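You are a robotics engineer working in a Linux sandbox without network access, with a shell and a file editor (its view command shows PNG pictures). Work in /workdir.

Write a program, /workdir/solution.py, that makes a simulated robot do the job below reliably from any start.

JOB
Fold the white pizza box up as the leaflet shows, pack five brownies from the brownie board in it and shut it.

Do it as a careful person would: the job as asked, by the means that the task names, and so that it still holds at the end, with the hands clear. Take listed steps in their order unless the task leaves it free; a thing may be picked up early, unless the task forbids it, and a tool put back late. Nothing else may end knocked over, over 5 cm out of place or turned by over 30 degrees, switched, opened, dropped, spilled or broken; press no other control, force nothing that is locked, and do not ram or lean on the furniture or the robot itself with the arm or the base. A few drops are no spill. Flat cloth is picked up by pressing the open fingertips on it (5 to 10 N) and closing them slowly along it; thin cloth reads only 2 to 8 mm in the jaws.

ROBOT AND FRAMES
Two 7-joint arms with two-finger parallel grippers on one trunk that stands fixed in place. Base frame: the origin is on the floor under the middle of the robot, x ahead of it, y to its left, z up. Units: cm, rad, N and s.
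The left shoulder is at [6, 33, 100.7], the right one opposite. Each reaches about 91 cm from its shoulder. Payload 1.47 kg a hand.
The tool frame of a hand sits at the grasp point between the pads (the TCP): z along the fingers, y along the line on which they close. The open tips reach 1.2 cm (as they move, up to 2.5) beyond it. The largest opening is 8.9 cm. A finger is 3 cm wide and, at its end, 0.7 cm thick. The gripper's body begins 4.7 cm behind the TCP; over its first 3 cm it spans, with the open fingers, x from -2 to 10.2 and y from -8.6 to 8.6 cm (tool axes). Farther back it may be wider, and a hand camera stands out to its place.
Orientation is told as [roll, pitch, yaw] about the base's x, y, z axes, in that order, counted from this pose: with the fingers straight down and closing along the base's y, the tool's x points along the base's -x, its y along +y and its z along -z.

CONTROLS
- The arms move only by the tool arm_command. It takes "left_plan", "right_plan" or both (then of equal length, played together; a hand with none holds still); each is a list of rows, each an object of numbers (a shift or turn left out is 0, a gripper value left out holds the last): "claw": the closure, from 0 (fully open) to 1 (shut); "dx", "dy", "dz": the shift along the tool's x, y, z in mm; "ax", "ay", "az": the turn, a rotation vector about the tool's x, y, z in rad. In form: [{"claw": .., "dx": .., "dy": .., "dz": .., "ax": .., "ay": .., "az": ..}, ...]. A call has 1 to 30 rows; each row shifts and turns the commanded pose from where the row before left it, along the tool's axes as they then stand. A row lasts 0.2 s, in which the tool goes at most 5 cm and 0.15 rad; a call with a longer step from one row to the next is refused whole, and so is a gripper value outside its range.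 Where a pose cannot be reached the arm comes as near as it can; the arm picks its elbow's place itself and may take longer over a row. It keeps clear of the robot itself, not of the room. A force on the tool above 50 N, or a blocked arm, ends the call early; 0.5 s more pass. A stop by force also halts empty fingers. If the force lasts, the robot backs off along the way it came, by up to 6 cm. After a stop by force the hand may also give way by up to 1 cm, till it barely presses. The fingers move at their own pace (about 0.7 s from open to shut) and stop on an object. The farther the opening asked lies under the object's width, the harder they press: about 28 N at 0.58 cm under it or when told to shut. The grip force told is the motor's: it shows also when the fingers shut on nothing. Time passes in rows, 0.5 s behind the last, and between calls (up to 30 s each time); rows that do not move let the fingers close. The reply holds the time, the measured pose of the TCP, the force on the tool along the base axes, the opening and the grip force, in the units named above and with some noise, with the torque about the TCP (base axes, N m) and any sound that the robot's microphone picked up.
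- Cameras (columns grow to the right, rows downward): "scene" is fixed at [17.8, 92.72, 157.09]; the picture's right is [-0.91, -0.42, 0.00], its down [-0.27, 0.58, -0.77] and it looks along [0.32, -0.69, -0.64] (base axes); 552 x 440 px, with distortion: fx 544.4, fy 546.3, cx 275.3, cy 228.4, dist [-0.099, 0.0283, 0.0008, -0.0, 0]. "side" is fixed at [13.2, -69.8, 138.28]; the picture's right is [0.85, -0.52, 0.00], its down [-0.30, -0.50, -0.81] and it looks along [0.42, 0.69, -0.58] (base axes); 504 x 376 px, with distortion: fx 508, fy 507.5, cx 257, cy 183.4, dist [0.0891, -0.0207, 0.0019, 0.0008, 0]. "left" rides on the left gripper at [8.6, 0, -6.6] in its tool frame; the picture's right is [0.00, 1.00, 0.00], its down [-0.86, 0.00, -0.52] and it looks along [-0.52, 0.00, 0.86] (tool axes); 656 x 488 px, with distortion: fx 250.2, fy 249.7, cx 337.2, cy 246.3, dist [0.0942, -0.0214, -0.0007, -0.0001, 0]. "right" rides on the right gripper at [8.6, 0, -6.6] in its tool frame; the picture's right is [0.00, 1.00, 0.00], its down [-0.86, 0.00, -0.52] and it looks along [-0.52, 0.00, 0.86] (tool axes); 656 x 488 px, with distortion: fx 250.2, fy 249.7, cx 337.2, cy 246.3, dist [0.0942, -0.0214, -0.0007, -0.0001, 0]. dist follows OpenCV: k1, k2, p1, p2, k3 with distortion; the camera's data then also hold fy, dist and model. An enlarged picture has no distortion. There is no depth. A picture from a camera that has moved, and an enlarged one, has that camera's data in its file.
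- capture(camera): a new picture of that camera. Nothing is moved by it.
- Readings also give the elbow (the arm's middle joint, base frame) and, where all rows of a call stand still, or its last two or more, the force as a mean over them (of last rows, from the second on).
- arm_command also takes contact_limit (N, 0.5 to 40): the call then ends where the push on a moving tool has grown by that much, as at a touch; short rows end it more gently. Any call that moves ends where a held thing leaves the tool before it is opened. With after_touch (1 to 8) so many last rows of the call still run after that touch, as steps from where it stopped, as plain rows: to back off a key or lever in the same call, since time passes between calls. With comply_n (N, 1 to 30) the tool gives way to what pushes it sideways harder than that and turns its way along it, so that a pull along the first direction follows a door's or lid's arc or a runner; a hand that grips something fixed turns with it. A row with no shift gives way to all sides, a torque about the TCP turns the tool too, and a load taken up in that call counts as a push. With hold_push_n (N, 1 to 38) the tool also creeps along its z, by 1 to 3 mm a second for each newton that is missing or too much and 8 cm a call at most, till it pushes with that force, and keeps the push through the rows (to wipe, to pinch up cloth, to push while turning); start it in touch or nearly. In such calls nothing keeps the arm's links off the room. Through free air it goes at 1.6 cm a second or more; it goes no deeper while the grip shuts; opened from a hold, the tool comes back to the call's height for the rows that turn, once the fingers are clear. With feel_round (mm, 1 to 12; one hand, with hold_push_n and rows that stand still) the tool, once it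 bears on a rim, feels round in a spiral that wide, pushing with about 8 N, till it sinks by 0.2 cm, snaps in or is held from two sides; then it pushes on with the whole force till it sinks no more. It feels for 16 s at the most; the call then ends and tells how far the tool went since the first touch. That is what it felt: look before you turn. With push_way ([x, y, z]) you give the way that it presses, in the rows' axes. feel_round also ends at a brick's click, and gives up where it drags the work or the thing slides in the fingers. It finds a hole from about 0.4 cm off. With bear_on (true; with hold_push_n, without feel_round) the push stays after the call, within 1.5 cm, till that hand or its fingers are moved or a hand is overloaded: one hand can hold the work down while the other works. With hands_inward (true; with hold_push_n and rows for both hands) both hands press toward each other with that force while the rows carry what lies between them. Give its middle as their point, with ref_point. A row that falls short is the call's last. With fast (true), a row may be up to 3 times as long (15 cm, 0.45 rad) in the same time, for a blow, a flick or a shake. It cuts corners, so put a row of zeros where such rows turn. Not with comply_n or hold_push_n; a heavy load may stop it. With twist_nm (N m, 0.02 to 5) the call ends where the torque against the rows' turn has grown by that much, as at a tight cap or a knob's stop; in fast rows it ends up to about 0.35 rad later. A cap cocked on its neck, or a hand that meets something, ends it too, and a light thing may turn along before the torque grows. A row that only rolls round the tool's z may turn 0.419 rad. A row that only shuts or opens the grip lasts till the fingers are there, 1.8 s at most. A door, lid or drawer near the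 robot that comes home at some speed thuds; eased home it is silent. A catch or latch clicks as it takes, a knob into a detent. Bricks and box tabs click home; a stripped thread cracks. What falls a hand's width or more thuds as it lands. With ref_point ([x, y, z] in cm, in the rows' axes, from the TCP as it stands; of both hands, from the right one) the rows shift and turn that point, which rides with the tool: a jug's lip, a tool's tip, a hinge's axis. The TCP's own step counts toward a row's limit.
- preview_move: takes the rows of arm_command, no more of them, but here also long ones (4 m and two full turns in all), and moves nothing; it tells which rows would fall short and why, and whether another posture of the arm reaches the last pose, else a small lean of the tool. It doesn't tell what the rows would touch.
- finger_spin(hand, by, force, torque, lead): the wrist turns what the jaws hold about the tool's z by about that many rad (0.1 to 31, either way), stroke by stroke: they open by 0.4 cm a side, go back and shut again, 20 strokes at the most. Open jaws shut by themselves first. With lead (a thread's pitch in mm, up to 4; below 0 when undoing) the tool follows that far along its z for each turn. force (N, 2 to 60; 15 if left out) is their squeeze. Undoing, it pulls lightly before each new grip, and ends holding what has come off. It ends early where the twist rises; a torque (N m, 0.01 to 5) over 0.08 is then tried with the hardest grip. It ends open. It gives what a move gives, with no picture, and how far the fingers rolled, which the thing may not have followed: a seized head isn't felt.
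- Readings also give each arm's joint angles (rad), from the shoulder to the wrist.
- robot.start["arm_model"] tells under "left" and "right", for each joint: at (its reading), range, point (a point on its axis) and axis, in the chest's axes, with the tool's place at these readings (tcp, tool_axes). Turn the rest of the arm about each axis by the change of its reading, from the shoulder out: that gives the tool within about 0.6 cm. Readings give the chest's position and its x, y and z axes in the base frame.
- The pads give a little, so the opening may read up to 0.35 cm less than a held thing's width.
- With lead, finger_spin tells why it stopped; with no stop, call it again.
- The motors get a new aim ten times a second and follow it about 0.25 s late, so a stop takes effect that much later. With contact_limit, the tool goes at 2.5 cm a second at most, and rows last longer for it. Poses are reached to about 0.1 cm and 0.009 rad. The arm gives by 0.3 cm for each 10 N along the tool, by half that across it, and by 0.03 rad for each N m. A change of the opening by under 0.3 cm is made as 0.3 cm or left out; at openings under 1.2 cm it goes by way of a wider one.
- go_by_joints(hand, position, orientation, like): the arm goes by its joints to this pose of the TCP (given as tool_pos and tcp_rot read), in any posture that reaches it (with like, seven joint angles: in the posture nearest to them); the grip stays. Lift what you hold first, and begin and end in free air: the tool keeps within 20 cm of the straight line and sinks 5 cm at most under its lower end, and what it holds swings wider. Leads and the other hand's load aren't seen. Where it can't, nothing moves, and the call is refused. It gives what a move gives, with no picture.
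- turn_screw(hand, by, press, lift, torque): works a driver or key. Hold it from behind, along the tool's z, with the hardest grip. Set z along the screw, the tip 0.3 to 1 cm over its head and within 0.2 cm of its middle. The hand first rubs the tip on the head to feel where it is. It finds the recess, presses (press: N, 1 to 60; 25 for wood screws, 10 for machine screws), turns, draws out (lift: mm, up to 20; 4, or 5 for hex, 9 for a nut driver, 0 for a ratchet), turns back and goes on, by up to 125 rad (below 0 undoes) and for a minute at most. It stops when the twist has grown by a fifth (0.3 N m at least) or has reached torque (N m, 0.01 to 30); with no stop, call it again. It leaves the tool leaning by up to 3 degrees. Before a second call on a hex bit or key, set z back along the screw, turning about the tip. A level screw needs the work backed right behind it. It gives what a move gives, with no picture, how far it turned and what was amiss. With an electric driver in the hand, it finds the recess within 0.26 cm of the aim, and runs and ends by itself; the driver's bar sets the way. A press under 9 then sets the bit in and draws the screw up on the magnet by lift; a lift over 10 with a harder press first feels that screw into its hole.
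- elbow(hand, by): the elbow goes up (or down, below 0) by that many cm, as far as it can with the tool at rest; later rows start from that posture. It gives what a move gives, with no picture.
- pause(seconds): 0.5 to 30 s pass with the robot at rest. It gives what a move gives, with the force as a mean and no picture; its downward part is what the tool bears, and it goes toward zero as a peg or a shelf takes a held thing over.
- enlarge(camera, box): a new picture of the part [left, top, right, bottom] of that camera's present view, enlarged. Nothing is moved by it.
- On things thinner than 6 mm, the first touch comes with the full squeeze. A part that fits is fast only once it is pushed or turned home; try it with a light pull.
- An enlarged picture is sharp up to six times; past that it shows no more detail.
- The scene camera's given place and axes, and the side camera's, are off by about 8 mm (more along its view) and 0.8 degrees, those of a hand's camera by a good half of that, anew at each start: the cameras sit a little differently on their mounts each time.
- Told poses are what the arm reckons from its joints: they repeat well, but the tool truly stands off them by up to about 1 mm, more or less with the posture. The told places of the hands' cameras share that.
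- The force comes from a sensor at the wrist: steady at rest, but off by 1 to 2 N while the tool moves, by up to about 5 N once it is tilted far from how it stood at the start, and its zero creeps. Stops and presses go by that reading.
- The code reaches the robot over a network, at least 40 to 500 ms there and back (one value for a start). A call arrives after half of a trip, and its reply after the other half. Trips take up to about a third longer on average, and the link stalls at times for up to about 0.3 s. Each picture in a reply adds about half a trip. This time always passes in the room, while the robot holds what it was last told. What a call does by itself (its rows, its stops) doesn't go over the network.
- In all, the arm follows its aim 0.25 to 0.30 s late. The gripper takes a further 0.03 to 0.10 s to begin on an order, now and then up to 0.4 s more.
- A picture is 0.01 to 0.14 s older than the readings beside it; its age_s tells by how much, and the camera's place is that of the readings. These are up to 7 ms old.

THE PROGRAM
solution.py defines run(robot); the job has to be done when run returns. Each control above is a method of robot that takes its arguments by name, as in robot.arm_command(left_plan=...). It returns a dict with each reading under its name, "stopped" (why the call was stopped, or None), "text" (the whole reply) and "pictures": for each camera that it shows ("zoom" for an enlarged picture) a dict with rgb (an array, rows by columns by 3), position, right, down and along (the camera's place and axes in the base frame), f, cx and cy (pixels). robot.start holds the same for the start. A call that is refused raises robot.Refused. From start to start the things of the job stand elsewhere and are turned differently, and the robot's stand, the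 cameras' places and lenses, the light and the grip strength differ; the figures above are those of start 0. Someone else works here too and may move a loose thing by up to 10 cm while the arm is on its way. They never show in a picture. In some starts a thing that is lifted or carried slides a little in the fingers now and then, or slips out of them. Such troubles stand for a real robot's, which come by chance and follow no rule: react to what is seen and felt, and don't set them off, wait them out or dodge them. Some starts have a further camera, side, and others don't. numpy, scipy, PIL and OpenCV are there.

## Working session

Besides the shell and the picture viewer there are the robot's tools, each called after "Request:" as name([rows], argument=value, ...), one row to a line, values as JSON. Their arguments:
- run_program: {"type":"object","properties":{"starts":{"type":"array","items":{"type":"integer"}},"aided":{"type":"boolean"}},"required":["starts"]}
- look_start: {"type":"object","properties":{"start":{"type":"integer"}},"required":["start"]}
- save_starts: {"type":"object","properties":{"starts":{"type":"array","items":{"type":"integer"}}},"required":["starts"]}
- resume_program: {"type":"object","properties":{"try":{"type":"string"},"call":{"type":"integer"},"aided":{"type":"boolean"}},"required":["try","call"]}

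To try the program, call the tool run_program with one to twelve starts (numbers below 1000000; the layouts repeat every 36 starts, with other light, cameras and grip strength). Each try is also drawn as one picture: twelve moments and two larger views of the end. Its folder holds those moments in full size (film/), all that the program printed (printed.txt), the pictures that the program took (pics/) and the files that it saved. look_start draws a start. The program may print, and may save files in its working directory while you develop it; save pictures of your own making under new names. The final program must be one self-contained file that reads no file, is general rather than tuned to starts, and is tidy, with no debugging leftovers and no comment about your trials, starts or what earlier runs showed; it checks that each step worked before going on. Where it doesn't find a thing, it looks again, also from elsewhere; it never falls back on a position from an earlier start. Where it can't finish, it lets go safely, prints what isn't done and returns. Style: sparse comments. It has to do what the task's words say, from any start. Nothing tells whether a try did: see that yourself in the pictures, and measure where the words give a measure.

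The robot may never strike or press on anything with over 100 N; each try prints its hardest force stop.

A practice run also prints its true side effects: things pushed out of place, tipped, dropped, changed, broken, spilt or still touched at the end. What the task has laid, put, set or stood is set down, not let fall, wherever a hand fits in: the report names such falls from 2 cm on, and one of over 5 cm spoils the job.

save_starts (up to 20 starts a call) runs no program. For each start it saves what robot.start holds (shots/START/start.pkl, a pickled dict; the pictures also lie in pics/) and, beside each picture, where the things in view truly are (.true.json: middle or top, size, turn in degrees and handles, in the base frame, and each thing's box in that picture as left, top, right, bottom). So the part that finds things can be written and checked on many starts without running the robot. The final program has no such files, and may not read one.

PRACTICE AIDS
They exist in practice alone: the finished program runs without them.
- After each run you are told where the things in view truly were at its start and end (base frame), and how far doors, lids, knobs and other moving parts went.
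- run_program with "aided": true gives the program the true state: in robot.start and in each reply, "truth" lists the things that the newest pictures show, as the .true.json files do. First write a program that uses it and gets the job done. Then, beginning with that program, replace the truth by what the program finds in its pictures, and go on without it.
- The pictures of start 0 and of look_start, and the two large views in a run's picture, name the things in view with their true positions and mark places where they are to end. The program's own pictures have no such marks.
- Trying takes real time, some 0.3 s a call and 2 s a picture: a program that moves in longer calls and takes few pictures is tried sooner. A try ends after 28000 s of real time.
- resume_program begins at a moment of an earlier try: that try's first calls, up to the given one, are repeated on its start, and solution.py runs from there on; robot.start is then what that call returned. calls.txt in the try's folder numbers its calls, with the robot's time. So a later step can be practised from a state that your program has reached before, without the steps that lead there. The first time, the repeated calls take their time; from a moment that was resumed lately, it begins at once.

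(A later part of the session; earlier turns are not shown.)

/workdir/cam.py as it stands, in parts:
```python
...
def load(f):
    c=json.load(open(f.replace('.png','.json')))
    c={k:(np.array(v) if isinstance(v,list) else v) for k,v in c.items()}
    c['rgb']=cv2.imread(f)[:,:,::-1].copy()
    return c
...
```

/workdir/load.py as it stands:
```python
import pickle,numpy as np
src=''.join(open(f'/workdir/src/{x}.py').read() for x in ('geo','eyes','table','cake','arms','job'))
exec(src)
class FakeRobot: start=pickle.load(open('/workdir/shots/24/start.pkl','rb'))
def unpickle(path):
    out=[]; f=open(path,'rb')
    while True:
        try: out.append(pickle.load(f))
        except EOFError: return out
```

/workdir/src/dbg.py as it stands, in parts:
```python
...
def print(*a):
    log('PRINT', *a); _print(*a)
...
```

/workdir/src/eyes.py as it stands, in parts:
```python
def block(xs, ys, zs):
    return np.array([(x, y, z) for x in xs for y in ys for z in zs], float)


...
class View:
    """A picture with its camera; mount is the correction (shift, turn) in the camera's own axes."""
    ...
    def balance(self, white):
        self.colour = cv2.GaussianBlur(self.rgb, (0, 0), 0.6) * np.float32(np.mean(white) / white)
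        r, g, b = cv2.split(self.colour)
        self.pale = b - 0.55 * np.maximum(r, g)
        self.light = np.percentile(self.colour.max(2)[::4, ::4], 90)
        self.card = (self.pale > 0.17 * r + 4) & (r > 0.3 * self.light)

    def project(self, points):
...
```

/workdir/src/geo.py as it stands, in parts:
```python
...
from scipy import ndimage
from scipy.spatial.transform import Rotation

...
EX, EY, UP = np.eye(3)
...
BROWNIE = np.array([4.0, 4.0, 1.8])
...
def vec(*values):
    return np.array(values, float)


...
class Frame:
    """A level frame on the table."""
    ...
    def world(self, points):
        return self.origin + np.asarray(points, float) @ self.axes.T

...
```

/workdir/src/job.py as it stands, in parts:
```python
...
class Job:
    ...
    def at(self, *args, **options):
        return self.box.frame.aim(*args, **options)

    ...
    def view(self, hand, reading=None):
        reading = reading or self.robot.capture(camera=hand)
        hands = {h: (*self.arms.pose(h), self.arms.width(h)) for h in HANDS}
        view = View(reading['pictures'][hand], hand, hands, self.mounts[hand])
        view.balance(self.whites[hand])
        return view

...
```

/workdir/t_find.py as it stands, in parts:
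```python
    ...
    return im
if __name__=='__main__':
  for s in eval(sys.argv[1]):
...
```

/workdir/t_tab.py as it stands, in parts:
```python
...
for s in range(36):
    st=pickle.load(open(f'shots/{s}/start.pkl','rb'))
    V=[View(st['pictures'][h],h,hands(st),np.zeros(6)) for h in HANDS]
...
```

```bash
cd /workdir && cut -c1-200 runs/064_start13/log.txt | sed -n '5p;20,80p'
```

```text
[149] 271 bear_on give 3.19 l(0.00 29.95 14.01) F(-0 -0 -0) w0.00 r(-0.01 22.05 0.31) F(-0 -8 30) w0.00
[165] 301 r(2.96 21.98 1.40) F(-1 -1 -1) w0.00  
[166] 303 r(3.00 22.00 0.38) F(0 -0 12) w0.00  
[167] 305 bear_on give 2.36 l(-13.02 30.02 14.05) F(0 -0 0) w0.00 r(3.00 22.01 0.35) F(1 -1 22) w0.00
[168] 307 l(-15.48 25.55 0.72) F(0 -0 0) w0.00 |r F(1 -2 22)  
[169] 311 l(-13.65 25.44 -1.84) F(-4 1 -0) w0.00 |r F(1 -2 23)  
[170] 314 l(-6.95 25.48 1.38) F(-0 -1 4) w0.00 |r F(3 0 21) nW=157 
[172] 322 l(-15.25 25.52 7.98) F(0 0 -1) w0.00 |r F(3 0 22) nW=92 
[173] 324 ease_off l(-15.21 25.55 8.01) F(-0 -0 -0) w0.00 r(3.83 22.38 3.07) F(0 1 0) w0.00
[174] 325 r(3.79 22.39 10.03) F(-0 0 1) w0.00  
[175] 327 l(-7.91 29.99 15.03) F(-0 -0 0) w0.00 r(0.07 0.00 15.08) F(0 1 2) w0.00  
[176] 329 l(-2.85 16.02 17.03) F(0 0 0) w0.00 r(3.11 -14.84 16.91) F(0 1 2) w0.00  
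  LOOK True 232/284 1.0s at [55.53  1.1  74.05] -2.2 true ([55.6, 1.1, 74.2], -2.0) fbe=89 ffe=90 fs=89 flap=46 fw=91 iw=98 nbe=90 nfe=90 ns=88 nW=93 wt=81
== 12 far wing up call 178 robot 329s real 103s
[179] 333 l(13.07 29.90 14.06) F(-0 0 -0) w0.00 r(-2.94 13.93 12.06) F(-0 1 0) w0.00  
[180] 335 r(-3.04 21.90 1.51) F(0 1 0) w0.00  
[181] 337 r(-2.93 22.02 0.34) F(-4 0 18) w0.00  
[182] 339 bear_on give 3.00 l(13.05 29.81 14.11) F(-0 -0 0) w0.00 r(-2.94 22.02 0.30) F(-8 -1 32) w0.00
[183] 341 l(15.41 25.34 0.64) F(0 0 0) w0.00 |r F(-8 -1 32)  
[184] 343 l(15.48 25.48 -0.14) F(-2 0 3) w0.00 |r F(-7 -1 32)  
[185] 344 l(14.54 25.45 -0.13) F(17 -1 1) w0.00 |r F(-8 -2 32)  
[186] 345 l(14.54 25.46 -0.14) F(17 -0 2) w0.00 |r F(-8 -2 33)  
[187] 346 l(14.51 25.50 -0.13) F(19 0 1) w0.00 |r F(-8 -2 32)  
[188] 347 l(13.71 25.82 1.91) F(21 2 4) w0.00 |r F(-10 -2 33) fW=28 
[189] 348 l(15.50 25.56 0.20) F(-0 -0 -0) w0.00 |r F(-10 -2 32) fW=9 
[190] 351 l(7.16 25.43 1.39) F(-0 -1 5) w0.00 |r F(-10 -2 33) fW=156 
[192] 359 l(15.32 25.50 8.05) F(-0 1 -1) w0.00 |r F(-10 -2 33) fW=92 
[193] 360 ease_off l(15.35 25.55 7.99) F(-0 -0 -0) w0.00 r(-2.93 22.64 2.41) F(-0 -1 -0) w0.00
[194] 362 r(-2.88 22.65 10.00) F(-0 -0 0) w0.00  
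[195] 364 l(8.11 30.10 15.01) F(-0 0 0) w0.00 r(-0.02 0.07 14.94) F(0 -1 1) w0.00  
[196] 366 l(-2.79 16.28 17.10) F(-0 -0 -0) w0.00 r(3.01 -14.97 16.96) F(0 -0 1) w0.00  
  LOOK True 223/280 1.0s at [55.78  1.21 74.05] -1.2 true ([55.9, 1.2, 74.2], -1.0) fbe=89 ffe=90 fs=89 fW=92 flap=45 fw=91 iw=98 nbe=91 nfe=90 ns=88 nW=93 wt=80
== 13 back wall up call 198 robot 366s real 162s
[199] 369 r(-0.02 -9.27 2.43) F(0 -0 1) w3.47  
[200] 371 r(-0.02 -9.28 2.54) F(0 -0 -0) w0.97 g27.8  
[201] 378 l(0.02 34.66 1.81) F(-1 0 0) w2.99  
[202] 380 l(0.05 34.64 1.88) F(-1 -1 2) w0.28 g24.6  
[203] 384 l(0.06 18.87 23.38) F(-1 1 0) w0.32 g25.1 lid=14 
[205] 388 l(0.09 31.40 12.54) F(-1 -0 -0) w0.28 g25.3 lid=1 
[206] 390 l(0.09 31.39 12.55) F(-0 0 -0) w3.47 lid=-1 
[207] 391 l(0.06 33.44 17.56) F(-0 0 -0) w3.47  
[208] 393 r(0.03 -9.31 2.53) F(0 -0 0) w3.45  
[209] 394 r(0.02 -9.33 10.06) F(0 -0 0) w3.45  
[210] 396 l(2.98 17.30 17.00) F(-1 -0 -0) w0.00 r(3.00 -15.01 17.03) F(0 -0 0) w0.00  
  LOOK True 288/352 0.7s at [55.89  1.25 74.05] -1.2 true ([56.0, 1.2, 74.1], -1.0) bw=19 fbe=91 ffe=90 fs=90 fW=92 flap=50 fw=88 iw=99 lid=-3 nbe=91 nfe=90 ns=88 nW=93 wt=85
== end call 212 robot 396s real 221s
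```

```bash
cd /workdir && cat show.py; ls runs/062_start13/snap_2[5-9]* | tr '\n' ' '; python3 - <<'EOF'
import cv2,numpy as np
ims=[cv2.imread(f'runs/062_start13/snap_{k}r.png') for k in (259,261,263,265)]
cv2.imwrite('v/a.png',np.vstack([np.hstack(ims[:2]),np.hstack(ims[2:])]))
EOF
```

```text
import sys,glob,cv2,numpy as np,os
d=sorted(glob.glob('runs/*'),key=os.path.getmtime)[-1] if len(sys.argv)<2 or sys.argv[1]=='-' else glob.glob('runs/'+sys.argv[1]+'*')[0]
fs=sorted(glob.glob(d+'/**/snap_*.png',recursive=True))
if len(sys.argv)>2: fs=[fs[int(i)] for i in sys.argv[2].split(',')] if ':' not in sys.argv[2] else eval('fs['+sys.argv[2]+']')
W=int(sys.argv[3]) if len(sys.argv)>3 else 400; H=int(W*.78); nc=min(len(fs),1600//W)
ims=[]
for f in fs:
    im=cv2.resize(cv2.imread(f),(W,H),interpolation=cv2.INTER_AREA); cv2.putText(im,os.path.basename(f)[5:-4],(3,14),0,0.5,(0,0,255),1); ims.append(im)
while len(ims)%nc: ims.append(ims[0]*0)
cv2.imwrite('v/a.png',np.vstack([np.hstack(ims[i:i+nc]) for i in range(0,len(ims),nc)]))
print(d,len(fs))
runs/062_start13/snap_256l.png runs/062_start13/snap_257r.png runs/062_start13/snap_259r.png runs/062_start13/snap_261r.png runs/062_start13/snap_263r.png runs/062_start13/snap_265r.png runs/062_start13/snap_274r.png runs/062_start13/snap_283r.png runs/062_start13/snap_285r.png runs/062_start13/snap_287r.png runs/062_start13/snap_289r.png runs/062_start13/snap_291r.png runs/062_start13/snap_293r.png runs/062_start13/snap_295r.png runs/062_start13/snap_297r.png runs/062_start13/snap_299r.png 
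```

View /workdir/v/a.png

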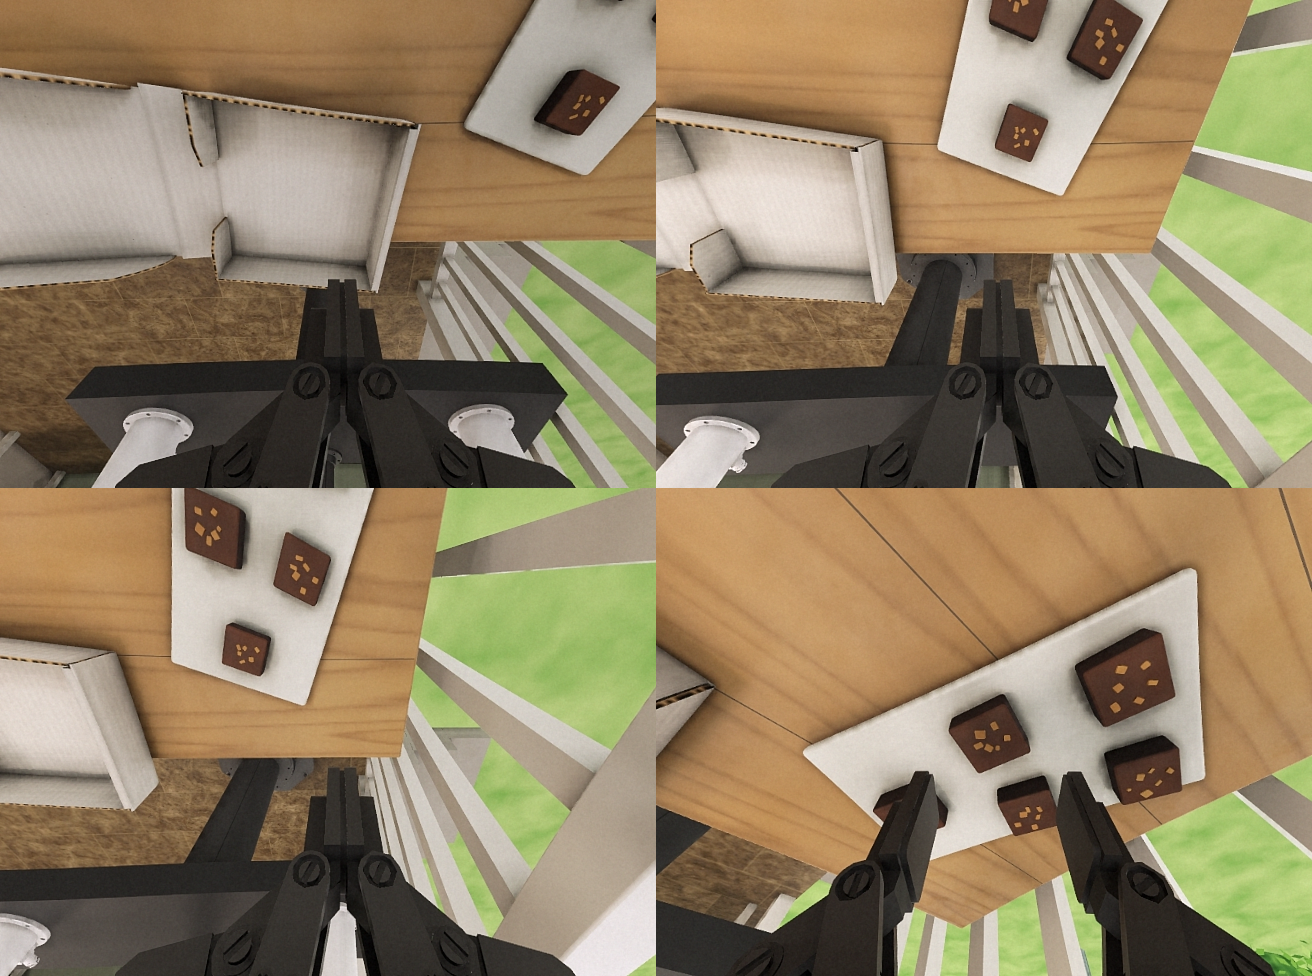

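```bash
cd /workdir && cat > src/cake.py <<'EOF'


class DarkPatches:
    """The dark patches of a view, to which the outlines of brownies are fitted."""
    CORNERS = block((-0.5, 0.5), (-0.5, 0.5), (0, 1)) * BROWNIE

    def __init__(self, view):
        self.view = view
        dark = ndimage.binary_fill_holes((view.colour[..., 1] < 0.42 * view.light) & ~view.hidden)
        self.depth = ndimage.distance_transform_edt(dark) - ndimage.distance_transform_edt(~dark) - (dark - 0.5)

    def depth_at(self, points):
        pixels = self.view.project(points)
        return ndimage.map_coordinates(self.depth, [pixels[..., 1], pixels[..., 0]], order=1, mode='nearest')

    def rim(self, frame):
        """Points of a brownie, in its own frame, that lie on its outline and aren't hidden; and what part they are."""
        pixels = self.view.project(frame.world(self.CORNERS)).astype(np.float32)
        ring = self.CORNERS[cv2.convexHull(pixels, returnPoints=False)[:, 0]]
        points = np.concatenate([np.linspace(a, b, int(3 * np.linalg.norm(b - a)))[1:-1]
                                 for a, b in zip(ring, np.roll(ring, 1, 0))])
        shown = ~self.view.at(self.view.hidden, self.view.project(frame.world(1.15 * points)))
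        return points[shown], shown.mean()

    def fit(self, frame, height_spread):
        """The best pose near a guess, and the part of its outline that is seen."""
        level, pose = frame.origin[2], vec(*frame.origin, frame.yaw)
        for scale in (3, 1):
            points, _ = self.rim(Frame(pose[:3], pose[3]))
            pose = least_squares(
                lambda p: np.r_[self.depth_at(Frame(p[:3], p[3]).world(points)), (p[2] - level) / height_spread],
                pose, loss='cauchy', f_scale=scale, x_scale=(1, 1, height_spread, 20), xtol=1e-4, ftol=1e-3).x
        frame = Frame(pose[:3], pose[3])
        points, shown = self.rim(frame)
        inside = (self.depth_at(frame.world(0.6 * points + 0.36 * UP)) > 0).all()
        return frame, inside * shown * np.exp(-0.5 * (self.depth_at(frame.world(points)) / 1.6) ** 2).sum() / max(len(points), 1)

    def brownies(self, middle, span, height_spread):
        xs, ys = (np.arange(c - span, c + span, 0.4) for c in middle[:2])
        cells = block(xs, ys, [middle[2]]).reshape(len(xs), len(ys), 3)
        room = 0.4 * ndimage.distance_transform_edt(np.minimum(self.depth_at(cells), self.depth_at(cells + 1.7 * UP)) > 0)
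        room[ndimage.maximum_filter(room, 13) > 3.2] = 0
        while room.max() > 1.4:
            start = cells[np.unravel_index(room.argmax(), room.shape)]
            frame, seen = max((self.fit(Frame(start, yaw), height_spread) for yaw in (0, 30, 60)), key=lambda fit: fit[1])
            room[np.linalg.norm(cells - start, axis=2) < 2] = 0
            if seen > 0.5:
                yield frame, seen


def find_brownies(views, middle, span, height_spread=0.05):
    """Frames at the foot of the brownies that lie within span of a place, at about its height."""
    kept = []
    found = [fit for view in views for fit in DarkPatches(view).brownies(middle, span, height_spread)]
    for frame, _ in sorted(found, key=lambda fit: -fit[1]):
        if all(np.linalg.norm(frame.origin - other.origin) > 3 for other in kept):
            kept.append(frame)
    return kept
EOF
sed -i 's/^from scipy.spatial.transform import Rotation/from scipy.optimize import least_squares\nfrom scipy.spatial.transform import Rotation/' src/geo.py
ls shots | wc -l; ls shots/13 shots/13/pics; cat > t_cake.py <<'EOF'
from load import *
import sys,time,glob,json
def views_of(run):
    out={}
    for e in unpickle(f'runs/{run}/views.pkl'):
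        if e[0]=='view':
            _,id,p,name,hands,mount,white,truth,step=e
            p=dict(p,rgb=cv2.imread(f'runs/{run}/snap_{id}.png')[:,:,::-1])
            v=View(p,name,hands,mount); v.balance(white); v.truth=truth; v.step=step; v.id=id; out[id]=v
    return out
def report(v,T,spread,mid=None):
    t0=time.time(); out=[]
    for lv in (75.0,):
        out+=list(DarkPatches(v).brownies(vec(58,-15,lv),40,spread))
    s=''
    for f,seen in out:
        c=min(T,key=lambda t:np.linalg.norm(f.origin-t['centre'])); e=f.origin+(0,0,.9)-c['centre']
        s+=f" [{e[0]:.1f} {e[1]:.1f} {e[2]:.1f} {(f.yaw-c['yaw']+45)%90-45:.0f} s{seen:.2f}]"
    return f'{len(out)}/{len(T)} {time.time()-t0:.1f}s'+s
if __name__=='__main__':
    for id,v in views_of(sys.argv[1]).items():
        T=[t for t in v.truth or [] if t['name']=='brownie']
        if T and 'pack' in v.step: print(id,report(v,T,float(sys.argv[2])))
EOF
python3 t_cake.py 062_start13 0.05;python3 t_cake.py 062_start13 1
```

```text
36
shots/13:
pics
start.pkl

shots/13/pics:
000_left.json
000_left.png
000_left.true.json
000_right.json
000_right.png
000_right.true.json
000_scene.json
000_scene.png
000_scene.true.json
000_side.json
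000_side.png
000_side.true.json
259r 1/5 0.8s [-0.1 -0.2 -0.2 1 s0.96]
261r 4/5 1.2s [-473.8 -74.2 -725.6 43 s0.97] [-16.6 12.9 -0.0 17 s0.55] [-0.0 -0.2 -0.0 0 s0.97] [-0.1 -0.1 -0.0 1 s0.71]
263r 3/5 0.9s [-0.1 -0.1 -0.0 0 s0.94] [-0.1 -0.1 -0.0 1 s0.95] [-0.0 -0.1 -0.0 -1 s0.72]
265r 4/5 0.3s [-0.1 -0.1 -0.2 -0 s0.97] [-0.0 -0.1 0.0 0 s0.76] [0.0 -0.1 -0.0 1 s0.81] [-0.2 -0.4 -0.2 0 s0.66]
274r 4/5 0.3s [-0.1 0.0 -0.2 0 s0.97] [-0.0 -0.1 0.2 -1 s0.83] [0.0 -0.0 -0.1 0 s0.83] [-0.1 0.0 -0.0 -1 s0.60]
283r 4/5 0.9s [0.4 -0.1 0.7 0 s0.88] [0.4 -0.3 0.7 -1 s0.78] [-0.0 -0.1 -0.0 0 s0.94] [-12.5 -9.7 0.7 -7 s0.51]
285r 5/5 1.1s [-9.8 -8.7 0.7 2 s0.52] [-16.8 -2.7 -0.0 20 s0.52] [0.5 -0.7 0.7 1 s0.89] [0.3 -0.9 0.7 2 s0.78] [-0.0 -0.1 -0.0 -0 s0.95]
287r 1/5 0.6s [-0.1 -0.0 -0.0 -0 s0.94]
289r 5/5 0.7s [-12.3 -9.4 0.7 -40 s0.51] [0.4 -0.1 0.7 -0 s0.90] [0.3 -0.3 0.7 -4 s0.78] [-0.1 -0.2 -0.2 1 s0.97] [-10.0 -9.1 0.7 0 s0.60]
291r 5/5 1.1s [-9.8 -8.7 0.7 4 s0.55] [0.5 -0.7 0.7 1 s0.89] [0.3 -0.8 0.7 1 s0.77] [-0.0 -0.1 -0.0 -0 s0.96] [-9.8 -8.7 0.7 4 s0.55]
293r 1/5 0.7s [-0.1 -0.1 -0.0 -0 s0.95]
295r 5/5 0.8s [-12.4 -9.0 0.7 -3 s0.51] [-9.9 -9.2 0.7 1 s0.50] [0.4 -0.1 0.7 0 s0.90] [0.3 -0.4 0.7 -3 s0.79] [-0.1 -0.1 -0.0 1 s0.94]
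297r 4/5 1.1s [-9.8 -8.7 0.7 2 s0.52] [0.4 -0.7 0.7 1 s0.89] [0.3 -0.8 0.7 0 s0.77] [-0.0 -0.1 -0.0 -0 s0.95]
299r 1/5 0.8s [-0.1 -0.1 -0.0 -0 s0.94]
301r 5/5 0.7s [0.4 -0.1 0.7 -1 s0.90] [0.3 -0.3 0.7 -1 s0.80] [-0.0 -0.1 -0.0 1 s0.97] [-12.6 -8.8 0.7 -4 s0.58] [-9.9 -9.2 0.7 1 s0.61]
303r 4/5 1.2s [0.5 -0.6 0.7 0 s0.89] [-9.9 -8.8 0.7 9 s0.52] [0.3 -0.8 0.7 1 s0.78] [0.0 -0.1 -0.0 -0 s0.96]
305r 1/5 0.6s [-0.1 -0.1 -0.0 -0 s0.93]
259r 5/5 0.9s [-356.0 -256.1 -241.2 -32 s0.96] [-13.3 14.3 7.1 13 s0.71] [-0.1 -0.4 -0.4 0 s0.97] [-12.7 14.4 7.3 16 s0.72] [-13.3 14.3 7.1 12 s0.70]
261r 3/5 1.1s [-19.8 15.1 -5.1 18 s0.55] [-0.1 -0.2 -0.3 0 s0.98] [-0.0 -0.2 -0.3 1 s0.74]
263r 4/5 0.9s [-0.2 0.0 -0.6 -0 s0.97] [-0.1 -0.1 -0.2 1 s0.96] [-0.0 -0.1 -0.0 -1 s0.72] [-36.0 18.9 -26.6 29 s0.60]
265r 4/5 0.3s [-0.1 -0.1 -0.2 -0 s0.97] [-0.0 -0.0 0.1 0 s0.75] [0.1 -0.2 -0.2 1 s0.82] [-0.3 -0.5 -0.3 1 s0.66]
274r 4/5 0.3s [-0.1 0.0 -0.2 0 s0.97] [-0.0 -0.1 0.2 -1 s0.83] [0.1 -0.0 -0.1 0 s0.83] [-0.4 0.1 -0.2 -1 s0.63]
283r 7/5 1.0s [-178.3 -116.4 -105.0 -36 s0.90] [-5.4 -7.2 8.7 3 s0.81] [0.5 -0.1 1.0 0 s0.88] [0.4 -0.4 1.0 -2 s0.79] [-0.0 -0.3 -0.3 0 s0.96] [-16.0 -11.1 -3.0 1 s0.52] [-5.4 -7.2 8.6 3 s0.81]
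285r 5/5 1.2s [-0.1 -0.2 -0.3 0 s0.96] [-11.4 -7.6 -1.7 3 s0.53] [0.5 -0.8 0.9 1 s0.89] [0.3 -0.8 0.6 2 s0.77] [-0.1 -0.2 -0.3 0 s0.96]
287r 1/5 1.0s [-0.2 0.1 -0.5 -0 s0.96]
289r 5/5 0.9s [-7.7 -7.9 6.1 29 s0.60] [0.4 -0.1 1.0 0 s0.90] [0.3 -0.3 0.9 -4 s0.79] [-0.1 -0.3 -0.4 0 s0.97] [-191.9 -77.5 -107.2 17 s0.63]
291r 7/5 1.3s [-0.0 -0.1 -0.2 -0 s0.97] [-11.2 -7.7 -1.5 4 s0.57] [0.5 -0.7 0.8 1 s0.89] [-0.0 -0.1 -0.2 -0 s0.97] [0.2 -0.5 0.4 2 s0.77] [-0.0 -0.1 -0.2 -0 s0.97] [-11.1 -7.8 -1.4 4 s0.57]
293r 2/5 0.8s [-175.3 107.4 -216.4 -9 s0.92] [-0.2 0.1 -0.5 0 s0.97]
295r 5/5 1.0s [-171.6 -60.5 -92.7 -12 s0.51] [-10.0 -8.3 3.5 1 s0.63] [0.5 -0.1 1.0 0 s0.90] [0.4 -0.5 1.3 -1 s0.81] [-0.1 -0.4 -0.4 0 s0.96]
297r 5/5 1.2s [-0.0 -0.1 -0.3 -0 s0.96] [-11.2 -7.8 -1.4 3 s0.53] [0.5 -0.7 0.8 1 s0.89] [0.2 -0.7 0.6 3 s0.77] [-0.0 -0.1 -0.3 -0 s0.96]
299r 2/5 1.0s [-97.8 43.2 -114.2 -22 s0.75] [-0.1 0.1 -0.4 -0 s0.95]
301r 6/5 0.8s [-169.3 -109.3 -96.8 -32 s0.88] [-96.1 40.8 -42.5 -34 s0.56] [0.4 -0.1 0.9 -1 s0.90] [0.4 -0.4 1.0 -1 s0.81] [-0.0 -0.3 -0.2 1 s0.98] [-11.2 -9.6 -1.6 3 s0.64]
303r 5/5 1.4s [-0.0 -0.1 -0.3 0 s0.97] [0.5 -0.8 0.9 0 s0.90] [-13.0 -6.5 -4.1 5 s0.53] [0.3 -0.8 0.7 -0 s0.78] [-0.0 -0.1 -0.3 0 s0.97]
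305r 1/5 0.7s [-0.2 0.1 -0.5 -0 s0.96]
```

```bash
cd /workdir && cat > src/cake.py <<'EOF'


class DarkPatches:
    """The dark patches of a view, to which the outlines of brownies are fitted."""
    CORNERS = block((-0.5, 0.5), (-0.5, 0.5), (0, 1)) * BROWNIE
    TOP = block(np.linspace(-1.4, 1.4, 6), np.linspace(-1.4, 1.4, 6), BROWNIE[2:])

    def __init__(self, view):
        self.view = view
        dark = ndimage.binary_fill_holes((view.colour[..., 1] < 0.42 * view.light) & ~view.hidden)
        self.depth = ndimage.distance_transform_edt(dark) - ndimage.distance_transform_edt(~dark) - (dark - 0.5)

    def depth_at(self, points):
        pixels = self.view.project(points)
        return ndimage.map_coordinates(self.depth, [pixels[..., 1], pixels[..., 0]], order=1, mode='nearest')

    def rim(self, frame):
        """Points on a brownie's outline, in its own frame, and which of them aren't hidden."""
        pixels = self.view.project(frame.world(self.CORNERS)).astype(np.float32)
        ring = self.CORNERS[cv2.convexHull(pixels, returnPoints=False)[:, 0]]
        points = np.concatenate([np.linspace(a, b, int(3 * np.linalg.norm(b - a)))[1:-1]
                                 for a, b in zip(ring, np.roll(ring, 1, 0))])
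        return points, ~self.view.at(self.view.hidden, self.view.project(frame.world(1.15 * points)))

    def fit(self, start, yaw):
        """The best pose near a guess, and the part of its outline that is seen."""
        def frame(pose):
            return Frame(start + vec(*pose[:2], 0), yaw + 20 * pose[2])

        pose = np.zeros(3)
        for scale in (3, 1):
            points, shown = self.rim(frame(pose))
            fit = least_squares(lambda p: np.r_[self.depth_at(frame(p).world(points[shown])), p], pose,
                                loss='cauchy', f_scale=scale, xtol=1e-3, ftol=1e-3)
            pose = fit.x
        top = frame(pose).world(self.TOP)
        red, green, _ = np.median(self.view.at(self.view.colour, self.view.project(top)), 0)
        if red < 1.45 * green or (self.depth_at(top) > 0).mean() < 0.85:
            return frame(pose), 0
        return frame(pose), np.exp(-0.5 * (fit.fun[:-3] / 1.6) ** 2).sum() / len(points)

    def brownies(self, middle, span):
        xs, ys = (np.arange(c - span, c + span, 0.4) for c in middle[:2])
        cells = block(xs, ys, [middle[2]]).reshape(len(xs), len(ys), 3)
        room = 0.4 * ndimage.distance_transform_edt(np.minimum(self.depth_at(cells), self.depth_at(cells + 1.7 * UP)) > 0)
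        room[ndimage.maximum_filter(room, 13) > 3.6] = 0
        while room.max() > 1.4:
            start = cells[np.unravel_index(room.argmax(), room.shape)]
            frame, seen = max((self.fit(start, yaw) for yaw in (0, 30, 60)), key=lambda fit: fit[1])
            room[np.linalg.norm(cells - start, axis=2) < 2] = 0
            if seen > 0.45:
                yield frame, seen


def find_brownies(views, middle, span):
    """Frames at the foot of the brownies that lie within span of a place, at about its height."""
    kept = []
    found = [fit for view in views for fit in DarkPatches(view).brownies(middle, span)]
    for frame, _ in sorted(found, key=lambda fit: -fit[1]):
        if all(np.linalg.norm(frame.origin - other.origin) > 3 for other in kept):
            kept.append(frame)
    return kept
EOF
cat > t_cake.py <<'EOF'
from load import *
import sys,time,glob,json
def views_of(run):
    out={}
    for e in unpickle(f'runs/{run}/views.pkl'):
        if e[0]=='view':
            _,id,p,name,hands,mount,white,truth,step=e
            p=dict(p,rgb=cv2.imread(f'runs/{run}/snap_{id}.png')[:,:,::-1])
            v=View(p,name,hands,mount); v.balance(white); v.truth=truth; v.step=step; v.id=id; out[id]=v
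    return out
def report(v,T):
    t0=time.time(); P=DarkPatches(v); out=list(P.brownies(vec(58,-15,75),40))
    s=''
    for f,seen in out:
        c=min(T,key=lambda t:np.linalg.norm(f.origin-t['centre'])); e=f.origin+(0,0,.9)-c['centre']
        r,g,b=np.median(v.at(v.colour,v.project(f.world(P.TOP))),0)
        s+=f" [{np.linalg.norm(e[:2]):.1f} {(f.yaw-c['yaw']+45)%90-45:.0f} s{seen:.2f} {r/g:.1f} {g/v.light:.2f}]"
    vis=sum(P.rim(Frame(np.subtract(t['centre'],(0,0,.9)),t['yaw']))[1].mean()>.9 for t in T)
    return f'{len(out)}/{vis}'+s
if __name__=='__main__':
  if sys.argv[1]=='shots':
    for s in range(36):
        st=pickle.load(open(f'shots/{s}/start.pkl','rb')); T=json.load(open(f'shots/{s}/pics/000_right.true.json')); T=T if isinstance(T,list) else list(T.values())[0]
        T=[t for t in T if t['name']=='brownie']
        R=type('R',(),{'start':st}); j=Job(R); v=j.view('right',st)
        if T: print(s,report(v,T))
  else:
    for id,v in views_of(sys.argv[1]).items():
        T=[t for t in v.truth or [] if t['name']=='brownie']
        if T and 'pack' in v.step: print(id,report(v,T))
EOF
python3 t_cake.py 062_start13 | head -9;python3 t_cake.py shots
```

```text
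259r 1/1 [0.1 1 s0.94 1.6 0.23]
261r 1/1 [0.2 0 s0.96 1.5 0.28]
263r 2/2 [0.2 0 s0.94 1.5 0.30] [0.1 1 s0.95 1.5 0.28]
265r 3/2 [0.1 -0 s0.94 1.5 0.24] [0.2 0 s0.76 1.5 0.25] [0.1 1 s0.81 1.5 0.26]
274r 3/3 [0.1 -0 s0.78 1.5 0.25] [0.1 0 s0.82 1.5 0.28] [0.1 -1 s0.65 1.5 0.30]
283r 1/3 [0.1 0 s0.94 1.5 0.24]
285r 1/3 [0.1 -0 s0.95 1.5 0.28]
287r 1/2 [0.1 -0 s0.94 1.5 0.29]
289r 1/3 [0.1 1 s0.95 1.5 0.24]Traceback (most recent call last):
  File "/workdir/t_cake.py", line 24, in <module>
    T=[t for t in T if t['name']=='brownie']
                  ^
TypeError: 'float' object is not iterable
```

```bash
cd /workdir && cat tr.py | head -20; sed -i "s/T=T if isinstance(T,list) else list(T.values())\[0\]/T=[x for x in T.values() if isinstance(x,list) and x and isinstance(x[0],dict)]; T=T[0] if T else []/" t_cake.py; sed -i 's/red < 1.45 \* green/red < 1.1 * green/' src/cake.py; python3 t_cake.py 062_start13 | sed -n '6,8p;12p';python3 t_cake.py shots
```

```text
import json,glob
def truth(s):
    d={}
    for f in sorted(glob.glob(f'shots/{s}/pics/*.true.json')):
        for t in json.load(open(f))['things']:
            t=dict(t); t.pop('box',None)
            d[(t['name'],tuple(t.get('centre',t.get('top',[]))))]=t
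    return list(d.values())
283r 6/3 [15.8 17 s0.53 1.2 0.37] [0.4 0 s0.88 1.4 0.33] [0.4 1 s0.77 1.4 0.31] [0.1 0 s0.94 1.5 0.24] [16.3 -19 s0.50 1.2 0.37] [14.8 -0 s0.48 1.2 0.37]
285r 3/3 [0.8 1 s0.89 1.4 0.35] [0.9 2 s0.78 1.4 0.32] [0.1 -0 s0.95 1.5 0.28]
287r 1/2 [0.1 -0 s0.94 1.5 0.29]
295r 5/3 [15.4 -8 s0.50 1.2 0.38] [13.5 1 s0.50 1.2 0.36] [0.4 0 s0.90 1.4 0.33] [0.5 -3 s0.79 1.4 0.31] [0.1 1 s0.94 1.5 0.24]
0 5/5 [0.6 -0 s0.99 1.5 0.24] [0.5 0 s0.91 1.5 0.27] [0.2 -0 s0.98 1.5 0.24] [0.4 0 s0.98 1.6 0.24] [0.5 -1 s0.98 1.5 0.23]
1 6/5 [18.6 -9 s0.48 1.3 0.35] [0.0 -3 s0.91 1.5 0.27] [0.1 -1 s0.89 1.6 0.25] [0.2 -4 s0.87 1.5 0.25] [0.2 -2 s0.90 1.5 0.25] [0.2 -6 s0.87 1.6 0.25]
2 9/5 [25.7 -19 s0.55 1.1 0.40] [34.1 30 s0.45 1.1 0.38] [26.4 18 s0.61 1.2 0.40] [0.7 1 s0.84 1.5 0.24] [0.7 9 s0.86 1.4 0.24] [0.7 4 s0.91 1.4 0.24] [0.5 7 s0.83 1.4 0.24] [0.6 5 s0.89 1.4 0.26] [29.6 26 s0.72 1.2 0.40]
3 10/5 [24.4 -16 s0.45 1.3 0.31] [25.4 -12 s0.60 1.3 0.35] [24.5 -11 s0.48 1.3 0.30] [0.2 -1 s0.87 1.6 0.26] [0.3 2 s0.90 1.5 0.24] [0.4 1 s0.87 1.6 0.26] [21.5 -14 s0.62 1.3 0.38] [17.6 -9 s0.57 1.3 0.37] [0.4 3 s0.90 1.6 0.25] [0.5 -3 s0.87 1.6 0.27]
4 10/5 [13.5 2 s0.52 1.3 0.35] [13.5 2 s0.52 1.3 0.35] [0.7 2 s0.81 1.5 0.29] [0.8 4 s0.84 1.5 0.27] [0.7 1 s0.80 1.4 0.28] [0.8 3 s0.83 1.5 0.29] [13.5 2 s0.52 1.3 0.35] [0.8 6 s0.78 1.5 0.31] [13.5 2 s0.52 1.3 0.35] [13.5 2 s0.52 1.3 0.35]
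5 11/5 [24.2 16 s0.49 1.3 0.38] [19.1 7 s0.57 1.3 0.37] [0.6 1 s0.92 1.6 0.24] [0.5 -1 s0.90 1.6 0.25] [0.7 2 s0.90 1.6 0.22] [19.9 7 s0.66 1.2 0.38] [21.1 16 s0.48 1.3 0.37] [0.6 4 s0.89 1.6 0.24] [0.7 5 s0.88 1.6 0.24] [19.1 10 s0.57 1.3 0.39] [24.4 14 s0.50 1.3 0.37]
6 5/4 [0.5 1 s0.83 1.5 0.22] [0.4 -2 s0.93 1.5 0.24] [0.5 -0 s0.92 1.5 0.22] [0.6 -0 s0.89 1.5 0.20] [34.4 4 s0.59 1.2 0.37]
7 8/5 [33.4 -31 s0.50 1.3 0.39] [17.5 -7 s0.50 1.3 0.36] [0.5 -3 s0.85 1.5 0.27] [0.4 -5 s0.79 1.5 0.29] [0.3 -6 s0.84 1.6 0.28] [0.3 -3 s0.83 1.5 0.26] [0.4 -8 s0.79 1.6 0.29] [33.4 -34 s0.47 1.3 0.39]
8 6/4 [24.4 -28 s0.45 1.3 0.32] [0.7 -1 s0.79 1.6 0.26] [0.5 0 s0.84 1.6 0.23] [0.6 -5 s0.75 1.6 0.22] [0.7 -1 s0.85 1.6 0.23] [17.7 -15 s0.70 1.2 0.39]
9 5/5 [0.4 -1 s0.91 1.4 0.24] [0.3 1 s0.93 1.4 0.23] [0.3 -0 s0.94 1.4 0.24] [0.4 -1 s0.88 1.5 0.25] [0.4 2 s0.91 1.4 0.23]
10 4/4 [0.2 -1 s0.90 1.7 0.23] [0.2 0 s0.94 1.8 0.23] [0.1 0 s0.93 1.7 0.19] [0.2 -1 s0.91 1.8 0.19]
11 5/5 [0.6 1 s0.96 1.7 0.20] [0.6 0 s0.97 1.8 0.19] [0.8 -0 s0.98 1.8 0.21] [0.8 -1 s0.98 1.8 0.20] [0.5 -0 s0.96 1.8 0.22]
12 7/5 [14.7 10 s0.52 1.2 0.36] [0.1 -0 s0.97 1.5 0.26] [0.1 -0 s0.95 1.5 0.27] [0.1 -2 s0.92 1.4 0.25] [0.1 -1 s0.93 1.4 0.25] [0.0 1 s0.88 1.5 0.26] [14.7 10 s0.52 1.2 0.36]
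13 7/5 [35.5 8 s0.50 1.3 0.41] [35.5 8 s0.50 1.3 0.40] [0.5 -1 s0.97 1.7 0.24] [0.5 0 s0.96 1.6 0.24] [0.6 -0 s0.97 1.6 0.23] [0.8 -1 s0.97 1.6 0.23] [0.6 -0 s0.96 1.6 0.26]
14 8/4 [29.7 15 s0.53 1.2 0.32] [29.6 20 s0.49 1.2 0.33] [29.3 16 s0.49 1.2 0.33] [26.2 15 s0.57 1.2 0.37] [0.8 -3 s0.93 1.4 0.26] [0.8 -2 s0.91 1.4 0.24] [0.9 -1 s0.91 1.4 0.27] [0.9 -2 s0.87 1.4 0.26]
15 14/5 [21.0 -1 s0.51 1.3 0.41] [22.8 38 s0.46 1.3 0.39] [21.2 1 s0.46 1.3 0.40] [22.7 -7 s0.54 1.3 0.33] [0.3 -2 s0.91 1.7 0.23] [0.4 0 s0.91 1.6 0.22] [0.5 2 s0.92 1.7 0.21] [0.3 1 s0.91 1.6 0.22] [0.4 1 s0.91 1.6 0.21] [21.5 -16 s0.45 1.3 0.38] [21.0 -1 s0.51 1.3 0.41] [21.0 -1 s0.51 1.3 0.41] [21.0 -1 s0.51 1.3 0.40] [21.1 1 s0.46 1.3 0.40]
16 5/5 [0.7 -0 s0.87 1.4 0.27] [0.5 0 s0.80 1.4 0.28] [0.6 -2 s0.83 1.4 0.26] [0.4 -0 s0.77 1.4 0.30] [0.6 -0 s0.83 1.5 0.30]
17 7/5 [21.4 3 s0.51 1.2 0.37] [0.5 0 s0.84 1.5 0.26] [0.6 4 s0.87 1.5 0.25] [0.5 1 s0.78 1.5 0.26] [0.5 3 s0.84 1.4 0.24] [22.4 -2 s0.71 1.2 0.38] [0.5 4 s0.82 1.4 0.25]
18 5/5 [1.5 2 s0.93 1.6 0.22] [1.2 1 s0.91 1.5 0.21] [1.3 2 s0.90 1.6 0.22] [1.3 2 s0.91 1.5 0.21] [1.4 1 s0.90 1.5 0.21]
19 11/4 [29.3 -14 s0.49 1.4 0.36] [1.6 0 s0.90 1.6 0.25] [1.9 4 s0.86 1.6 0.27] [2.0 -1 s0.94 1.7 0.24] [23.6 -28 s0.46 1.3 0.38] [1.7 3 s0.89 1.6 0.25] [1.8 -1 s0.89 1.6 0.24] [16.8 -24 s0.54 1.3 0.35] [14.1 -14 s0.61 1.3 0.38] [13.2 -15 s0.62 1.3 0.37] [20.7 2 s0.68 1.3 0.38]
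20 5/5 [0.6 3 s0.90 1.5 0.27] [0.3 4 s0.85 1.5 0.25] [0.2 -1 s0.87 1.5 0.25] [0.0 2 s0.87 1.5 0.25] [0.5 5 s0.88 1.5 0.22]
21 5/5 [0.8 4 s0.90 1.4 0.28] [0.8 6 s0.87 1.4 0.29] [0.8 2 s0.89 1.4 0.28] [0.9 0 s0.87 1.3 0.28] [1.0 -4 s0.89 1.4 0.28]
22 5/4 [0.5 -2 s0.88 1.5 0.23] [0.8 2 s0.87 1.5 0.21] [0.8 -2 s0.89 1.5 0.22] [0.8 1 s0.71 1.5 0.23] [0.9 -3 s0.88 1.5 0.22]
23 5/5 [0.9 -3 s0.87 1.6 0.24] [1.0 -3 s0.90 1.5 0.23] [1.2 -2 s0.89 1.5 0.24] [1.2 -2 s0.91 1.6 0.23] [1.4 -4 s0.90 1.6 0.25]
24 5/4 [0.5 -3 s0.86 1.5 0.25] [0.7 -2 s0.84 1.5 0.21] [0.6 -2 s0.90 1.5 0.23] [0.6 -0 s0.68 1.4 0.22] [0.6 -2 s0.88 1.5 0.23]
25 8/5 [25.3 -14 s0.57 1.2 0.35] [0.5 0 s0.94 1.5 0.26] [0.5 -3 s0.91 1.4 0.25] [0.5 0 s0.92 1.4 0.25] [0.6 -5 s0.90 1.4 0.26] [0.6 0 s0.95 1.4 0.25] [25.3 -14 s0.57 1.2 0.34] [39.4 -40 s0.68 1.2 0.39]
26 8/5 [16.0 9 s0.48 1.4 0.37] [1.4 6 s0.95 1.7 0.19] [0.7 -4 s0.87 1.6 0.20] [0.9 -3 s0.89 1.7 0.18] [16.0 10 s0.50 1.4 0.37] [0.8 2 s0.97 1.7 0.18] [0.9 0 s0.96 1.6 0.17] [11.9 -33 s0.70 1.4 0.41]
27 6/5 [28.4 11 s0.47 1.2 0.37] [0.6 1 s0.90 1.5 0.28] [0.6 2 s0.88 1.4 0.27] [0.5 4 s0.86 1.4 0.28] [0.5 5 s0.90 1.5 0.30] [0.6 4 s0.87 1.5 0.29]
28 9/5 [31.0 27 s0.52 1.3 0.35] [23.4 -16 s0.49 1.3 0.38] [0.5 2 s0.90 1.6 0.27] [0.4 5 s0.89 1.6 0.28] [0.5 5 s0.90 1.5 0.27] [0.4 4 s0.90 1.6 0.29] [0.4 4 s0.88 1.6 0.28] [21.5 -41 s0.64 1.3 0.39] [20.1 26 s0.49 1.3 0.38]
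29 4/4 [0.6 1 s0.93 1.5 0.26] [0.5 0 s0.93 1.5 0.24] [0.7 4 s0.92 1.4 0.25] [0.7 -2 s0.92 1.4 0.24]
30 5/5 [0.6 -1 s0.95 1.5 0.27] [0.6 -2 s0.95 1.5 0.28] [0.6 0 s0.95 1.4 0.24] [0.6 -0 s0.94 1.4 0.24] [0.6 0 s0.93 1.5 0.24]
31 4/4 [0.9 -1 s0.93 1.5 0.26] [1.0 0 s0.96 1.5 0.26] [0.9 -1 s0.92 1.5 0.22] [1.0 -3 s0.92 1.5 0.23]
32 8/4 [14.6 2 s0.46 1.4 0.36] [17.0 8 s0.48 1.4 0.38] [0.8 -1 s0.85 1.6 0.25] [0.9 -1 s0.85 1.7 0.25] [0.8 2 s0.85 1.6 0.24] [0.9 5 s0.85 1.7 0.23] [0.8 0 s0.78 1.7 0.25] [17.4 -8 s0.69 1.3 0.39]
33 5/5 [0.5 -1 s0.93 1.5 0.23] [0.5 -0 s0.93 1.5 0.20] [0.6 -2 s0.89 1.5 0.22] [0.5 0 s0.91 1.5 0.26] [0.5 3 s0.90 1.6 0.21]
34 7/5 [0.5 3 s0.85 1.5 0.29] [0.6 3 s0.83 1.5 0.28] [0.7 4 s0.86 1.4 0.28] [0.6 4 s0.86 1.5 0.29] [0.6 6 s0.84 1.4 0.33] [15.6 -1 s0.49 1.3 0.43] [15.6 0 s0.49 1.3 0.43]
35 11/5 [14.1 -24 s0.56 1.2 0.34] [14.1 -24 s0.56 1.2 0.34] [21.0 -19 s0.46 1.2 0.38] [21.0 -19 s0.46 1.2 0.38] [20.7 -18 s0.46 1.2 0.38] [0.5 1 s0.94 1.4 0.24] [0.4 -0 s0.97 1.4 0.23] [0.4 -1 s0.97 1.4 0.23] [0.4 0 s0.97 1.4 0.22] [0.5 1 s0.96 1.5 0.23] [14.1 -24 s0.56 1.2 0.34]
```

```bash
cd /workdir && ./T 062 13 14 230 | head -36; python3 - <<'EOF'
from tr import *
import numpy as np
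for s in range(36):
    b=np.array([t['centre'] for t in truth(s) if t['name']=='brownie']); print(s,len(b),b[:,0].min(),b[:,0].max(),b[:,1].min(),b[:,1].max(),end=' | ')
EOF
```

```text
== 14 pack five brownies call 257 robot 461s real 702s
[258] 464 r(2.43 -3.77 20.04) F(0 -0 0) w0.00 bw=18 
[260] 465 r(6.36 -22.04 20.17) F(0 1 0) w0.00  
[262] 467 r(10.47 -33.63 20.24) F(0 0 1) w0.00  
  LOOK True 222/280 0.3s at [55.14  0.57 74.05] -6.2 true ([55.2, 0.6, 74.1], -6.0) bw=17 fbe=88 ffe=90 fs=90 fW=90 flap=51 fw=89 iw=96 lid=-1 nbe=90 nfe=90 ns=89 nW=92 wt=80
  BROWNIES 0 of 5 0.0s []
  BROWNIES 2 of 5 0.6s [(-0.1, -0.1, 0.1, -3.0), (0.4, -0.1, 0.1, -28.0)]
[264] 470 r(21.29 -22.37 7.20) F(-0 0 0) w5.59  
  BROWNIES 2 of 5 0.0s [(0.1, -0.1, 0.1, 0.0), (-0.0, -0.0, 0.1, -1.0)]
[266] 473 r(20.91 -22.43 1.33) F(0 0 0) w5.59  
[267] 475 r(20.95 -22.43 1.38) F(0 0 1) w3.68 g2.1  
[268] 479 r(5.11 3.77 6.29) F(0 -0 -0) w3.68 g1.1  
[269] 480 r(5.18 3.78 0.48) F(-0 -0 2) w3.68 g1.7  stopped in row 4 (right hand): the held thing left the tool; the commanded pose is now the
[270] 481 l(3.01 17.25 17.20) F(0 0 -0) w0.00 r(4.99 3.86 0.66) F(0 -0 -0) w3.68 g1.3  
[271] 483 r(5.01 3.83 0.67) F(0 -0 0) w4.83  
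[272] 484 r(4.92 3.84 9.38) F(-0 -0 0) w4.83  
[273] 487 r(18.98 -29.47 7.06) F(0 -0 0) w5.57  
  BROWNIES 2 of 5 0.0s [(0.0, -0.0, 0.1, -1.0), (0.1, -0.2, 0.1, -21.0)]
[275] 490 r(19.42 -29.50 1.33) F(-0 0 0) w5.57  
[276] 491 r(19.42 -29.50 1.33) F(-0 0 0) w3.73 g1.5  stopped in row 3 (right hand): the held thing left the tool; the commanded pose is now the
[277] 493 l(3.00 17.24 17.19) F(0 0 0) w0.00 r(19.42 -29.50 1.33) F(-0 0 -0) w3.73 g1.9  
[278] 497 r(3.13 -3.02 6.54) F(0 0 -0) w3.73 g1.1  
[279] 498 r(3.16 -3.07 0.62) F(0 0 -0) w3.73 g1.4  
[280] 501 r(3.09 -2.99 0.65) F(0 0 -0) w4.88  
[281] 502 r(3.10 -2.96 9.12) F(-0 0 -1) w4.88  
[282] 503 r(2.60 -3.75 20.00) F(-0 0 0) w0.00  
[284] 505 r(6.57 -21.91 19.94) F(0 1 -1) w0.00  
[286] 506 r(10.72 -33.62 19.97) F(0 0 -0) w0.00  
  LOOK True 229/285 0.3s at [55.17  0.58 74.05] -6.3 true ([55.2, 0.6, 74.1], -6.0) bw=16 fbe=89 ffe=90 fs=90 fW=90 flap=51 fw=88 iw=97 nbe=90 nfe=90 ns=89 nW=92 wt=82
  BROWNIES 0 of 5 0.0s []
  BROWNIES 0 of 5 0.6s []
[288] 510 r(2.58 -3.76 19.99) F(0 -0 -0) w0.00  
[290] 511 r(6.57 -21.95 19.88) F(-0 0 -0) w0.00  
[292] 514 r(10.70 -33.47 19.96) F(-0 0 -0) w0.00  
  LOOK True 228/282 0.3s at [55.15  0.68 74.05] -6.1 true ([55.2, 0.6, 74.1], -6.0) bw=16 fbe=90 ffe=90 fs=90 fW=90 flap=51 fw=87 iw=101!98 nbe=91 nfe=90 ns=89 nW=91 wt=88!82
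  BROWNIES 0 of 5 0.0s []
0 5 46.3 63.2 -36.5 -25.8 | 1 5 52.9 70.3 -32.9 -23.8 | 2 5 60.5 77.0 -42.1 -30.3 | 3 5 51.8 69.2 -29.4 -20.6 | 4 5 41.8 59.0 -36.3 -28.4 | 5 5 55.2 72.6 -36.8 -27.8 | 6 5 46.8 63.9 -32.2 -24.5 | 7 5 52.5 69.9 -33.7 -24.7 | 8 5 52.5 69.8 -32.8 -23.1 | 9 5 44.8 52.7 -42.1 -25.0 | 10 5 46.3 63.7 -33.9 -24.8 | 11 5 65.3 82.6 -41.6 -31.9 | 12 5 45.8 63.2 -29.5 -20.4 | 13 5 64.7 82.0 -34.5 -24.7 | 14 5 54.5 71.7 -37.6 -27.6 | 15 5 61.8 79.0 -35.6 -27.9 | 16 5 43.5 60.9 -35.9 -27.3 | 17 5 57.8 74.8 -24.2 -16.7 | 18 5 59.2 76.6 -33.3 -23.9 | 19 5 55.3 72.6 -24.6 -15.2 | 20 5 67.1 84.4 -36.5 -28.5 | 21 5 56.5 73.4 -33.4 -22.6 | 22 5 51.9 69.1 -31.4 -21.5 | 23 5 58.6 75.7 -31.9 -21.8 | 24 5 47.5 64.8 -32.5 -23.8 | 25 5 59.7 77.1 -33.4 -24.4 | 26 5 62.7 80.1 -45.5 -36.7 | 27 5 70.3 87.6 -40.5 -31.1 | 28 5 55.4 72.2 -36.4 -25.4 | 29 5 56.1 70.6 -38.3 -23.5 | 30 5 46.3 63.6 -27.8 -18.0 | 31 5 43.6 61.0 -30.5 -21.9 | 32 5 55.7 72.7 -34.8 -27.4 | 33 5 48.2 65.5 -37.7 -28.0 | 34 5 55.4 72.4 -35.7 -28.2 | 35 5 42.3 59.6 -44.4 -34.7 | 
```

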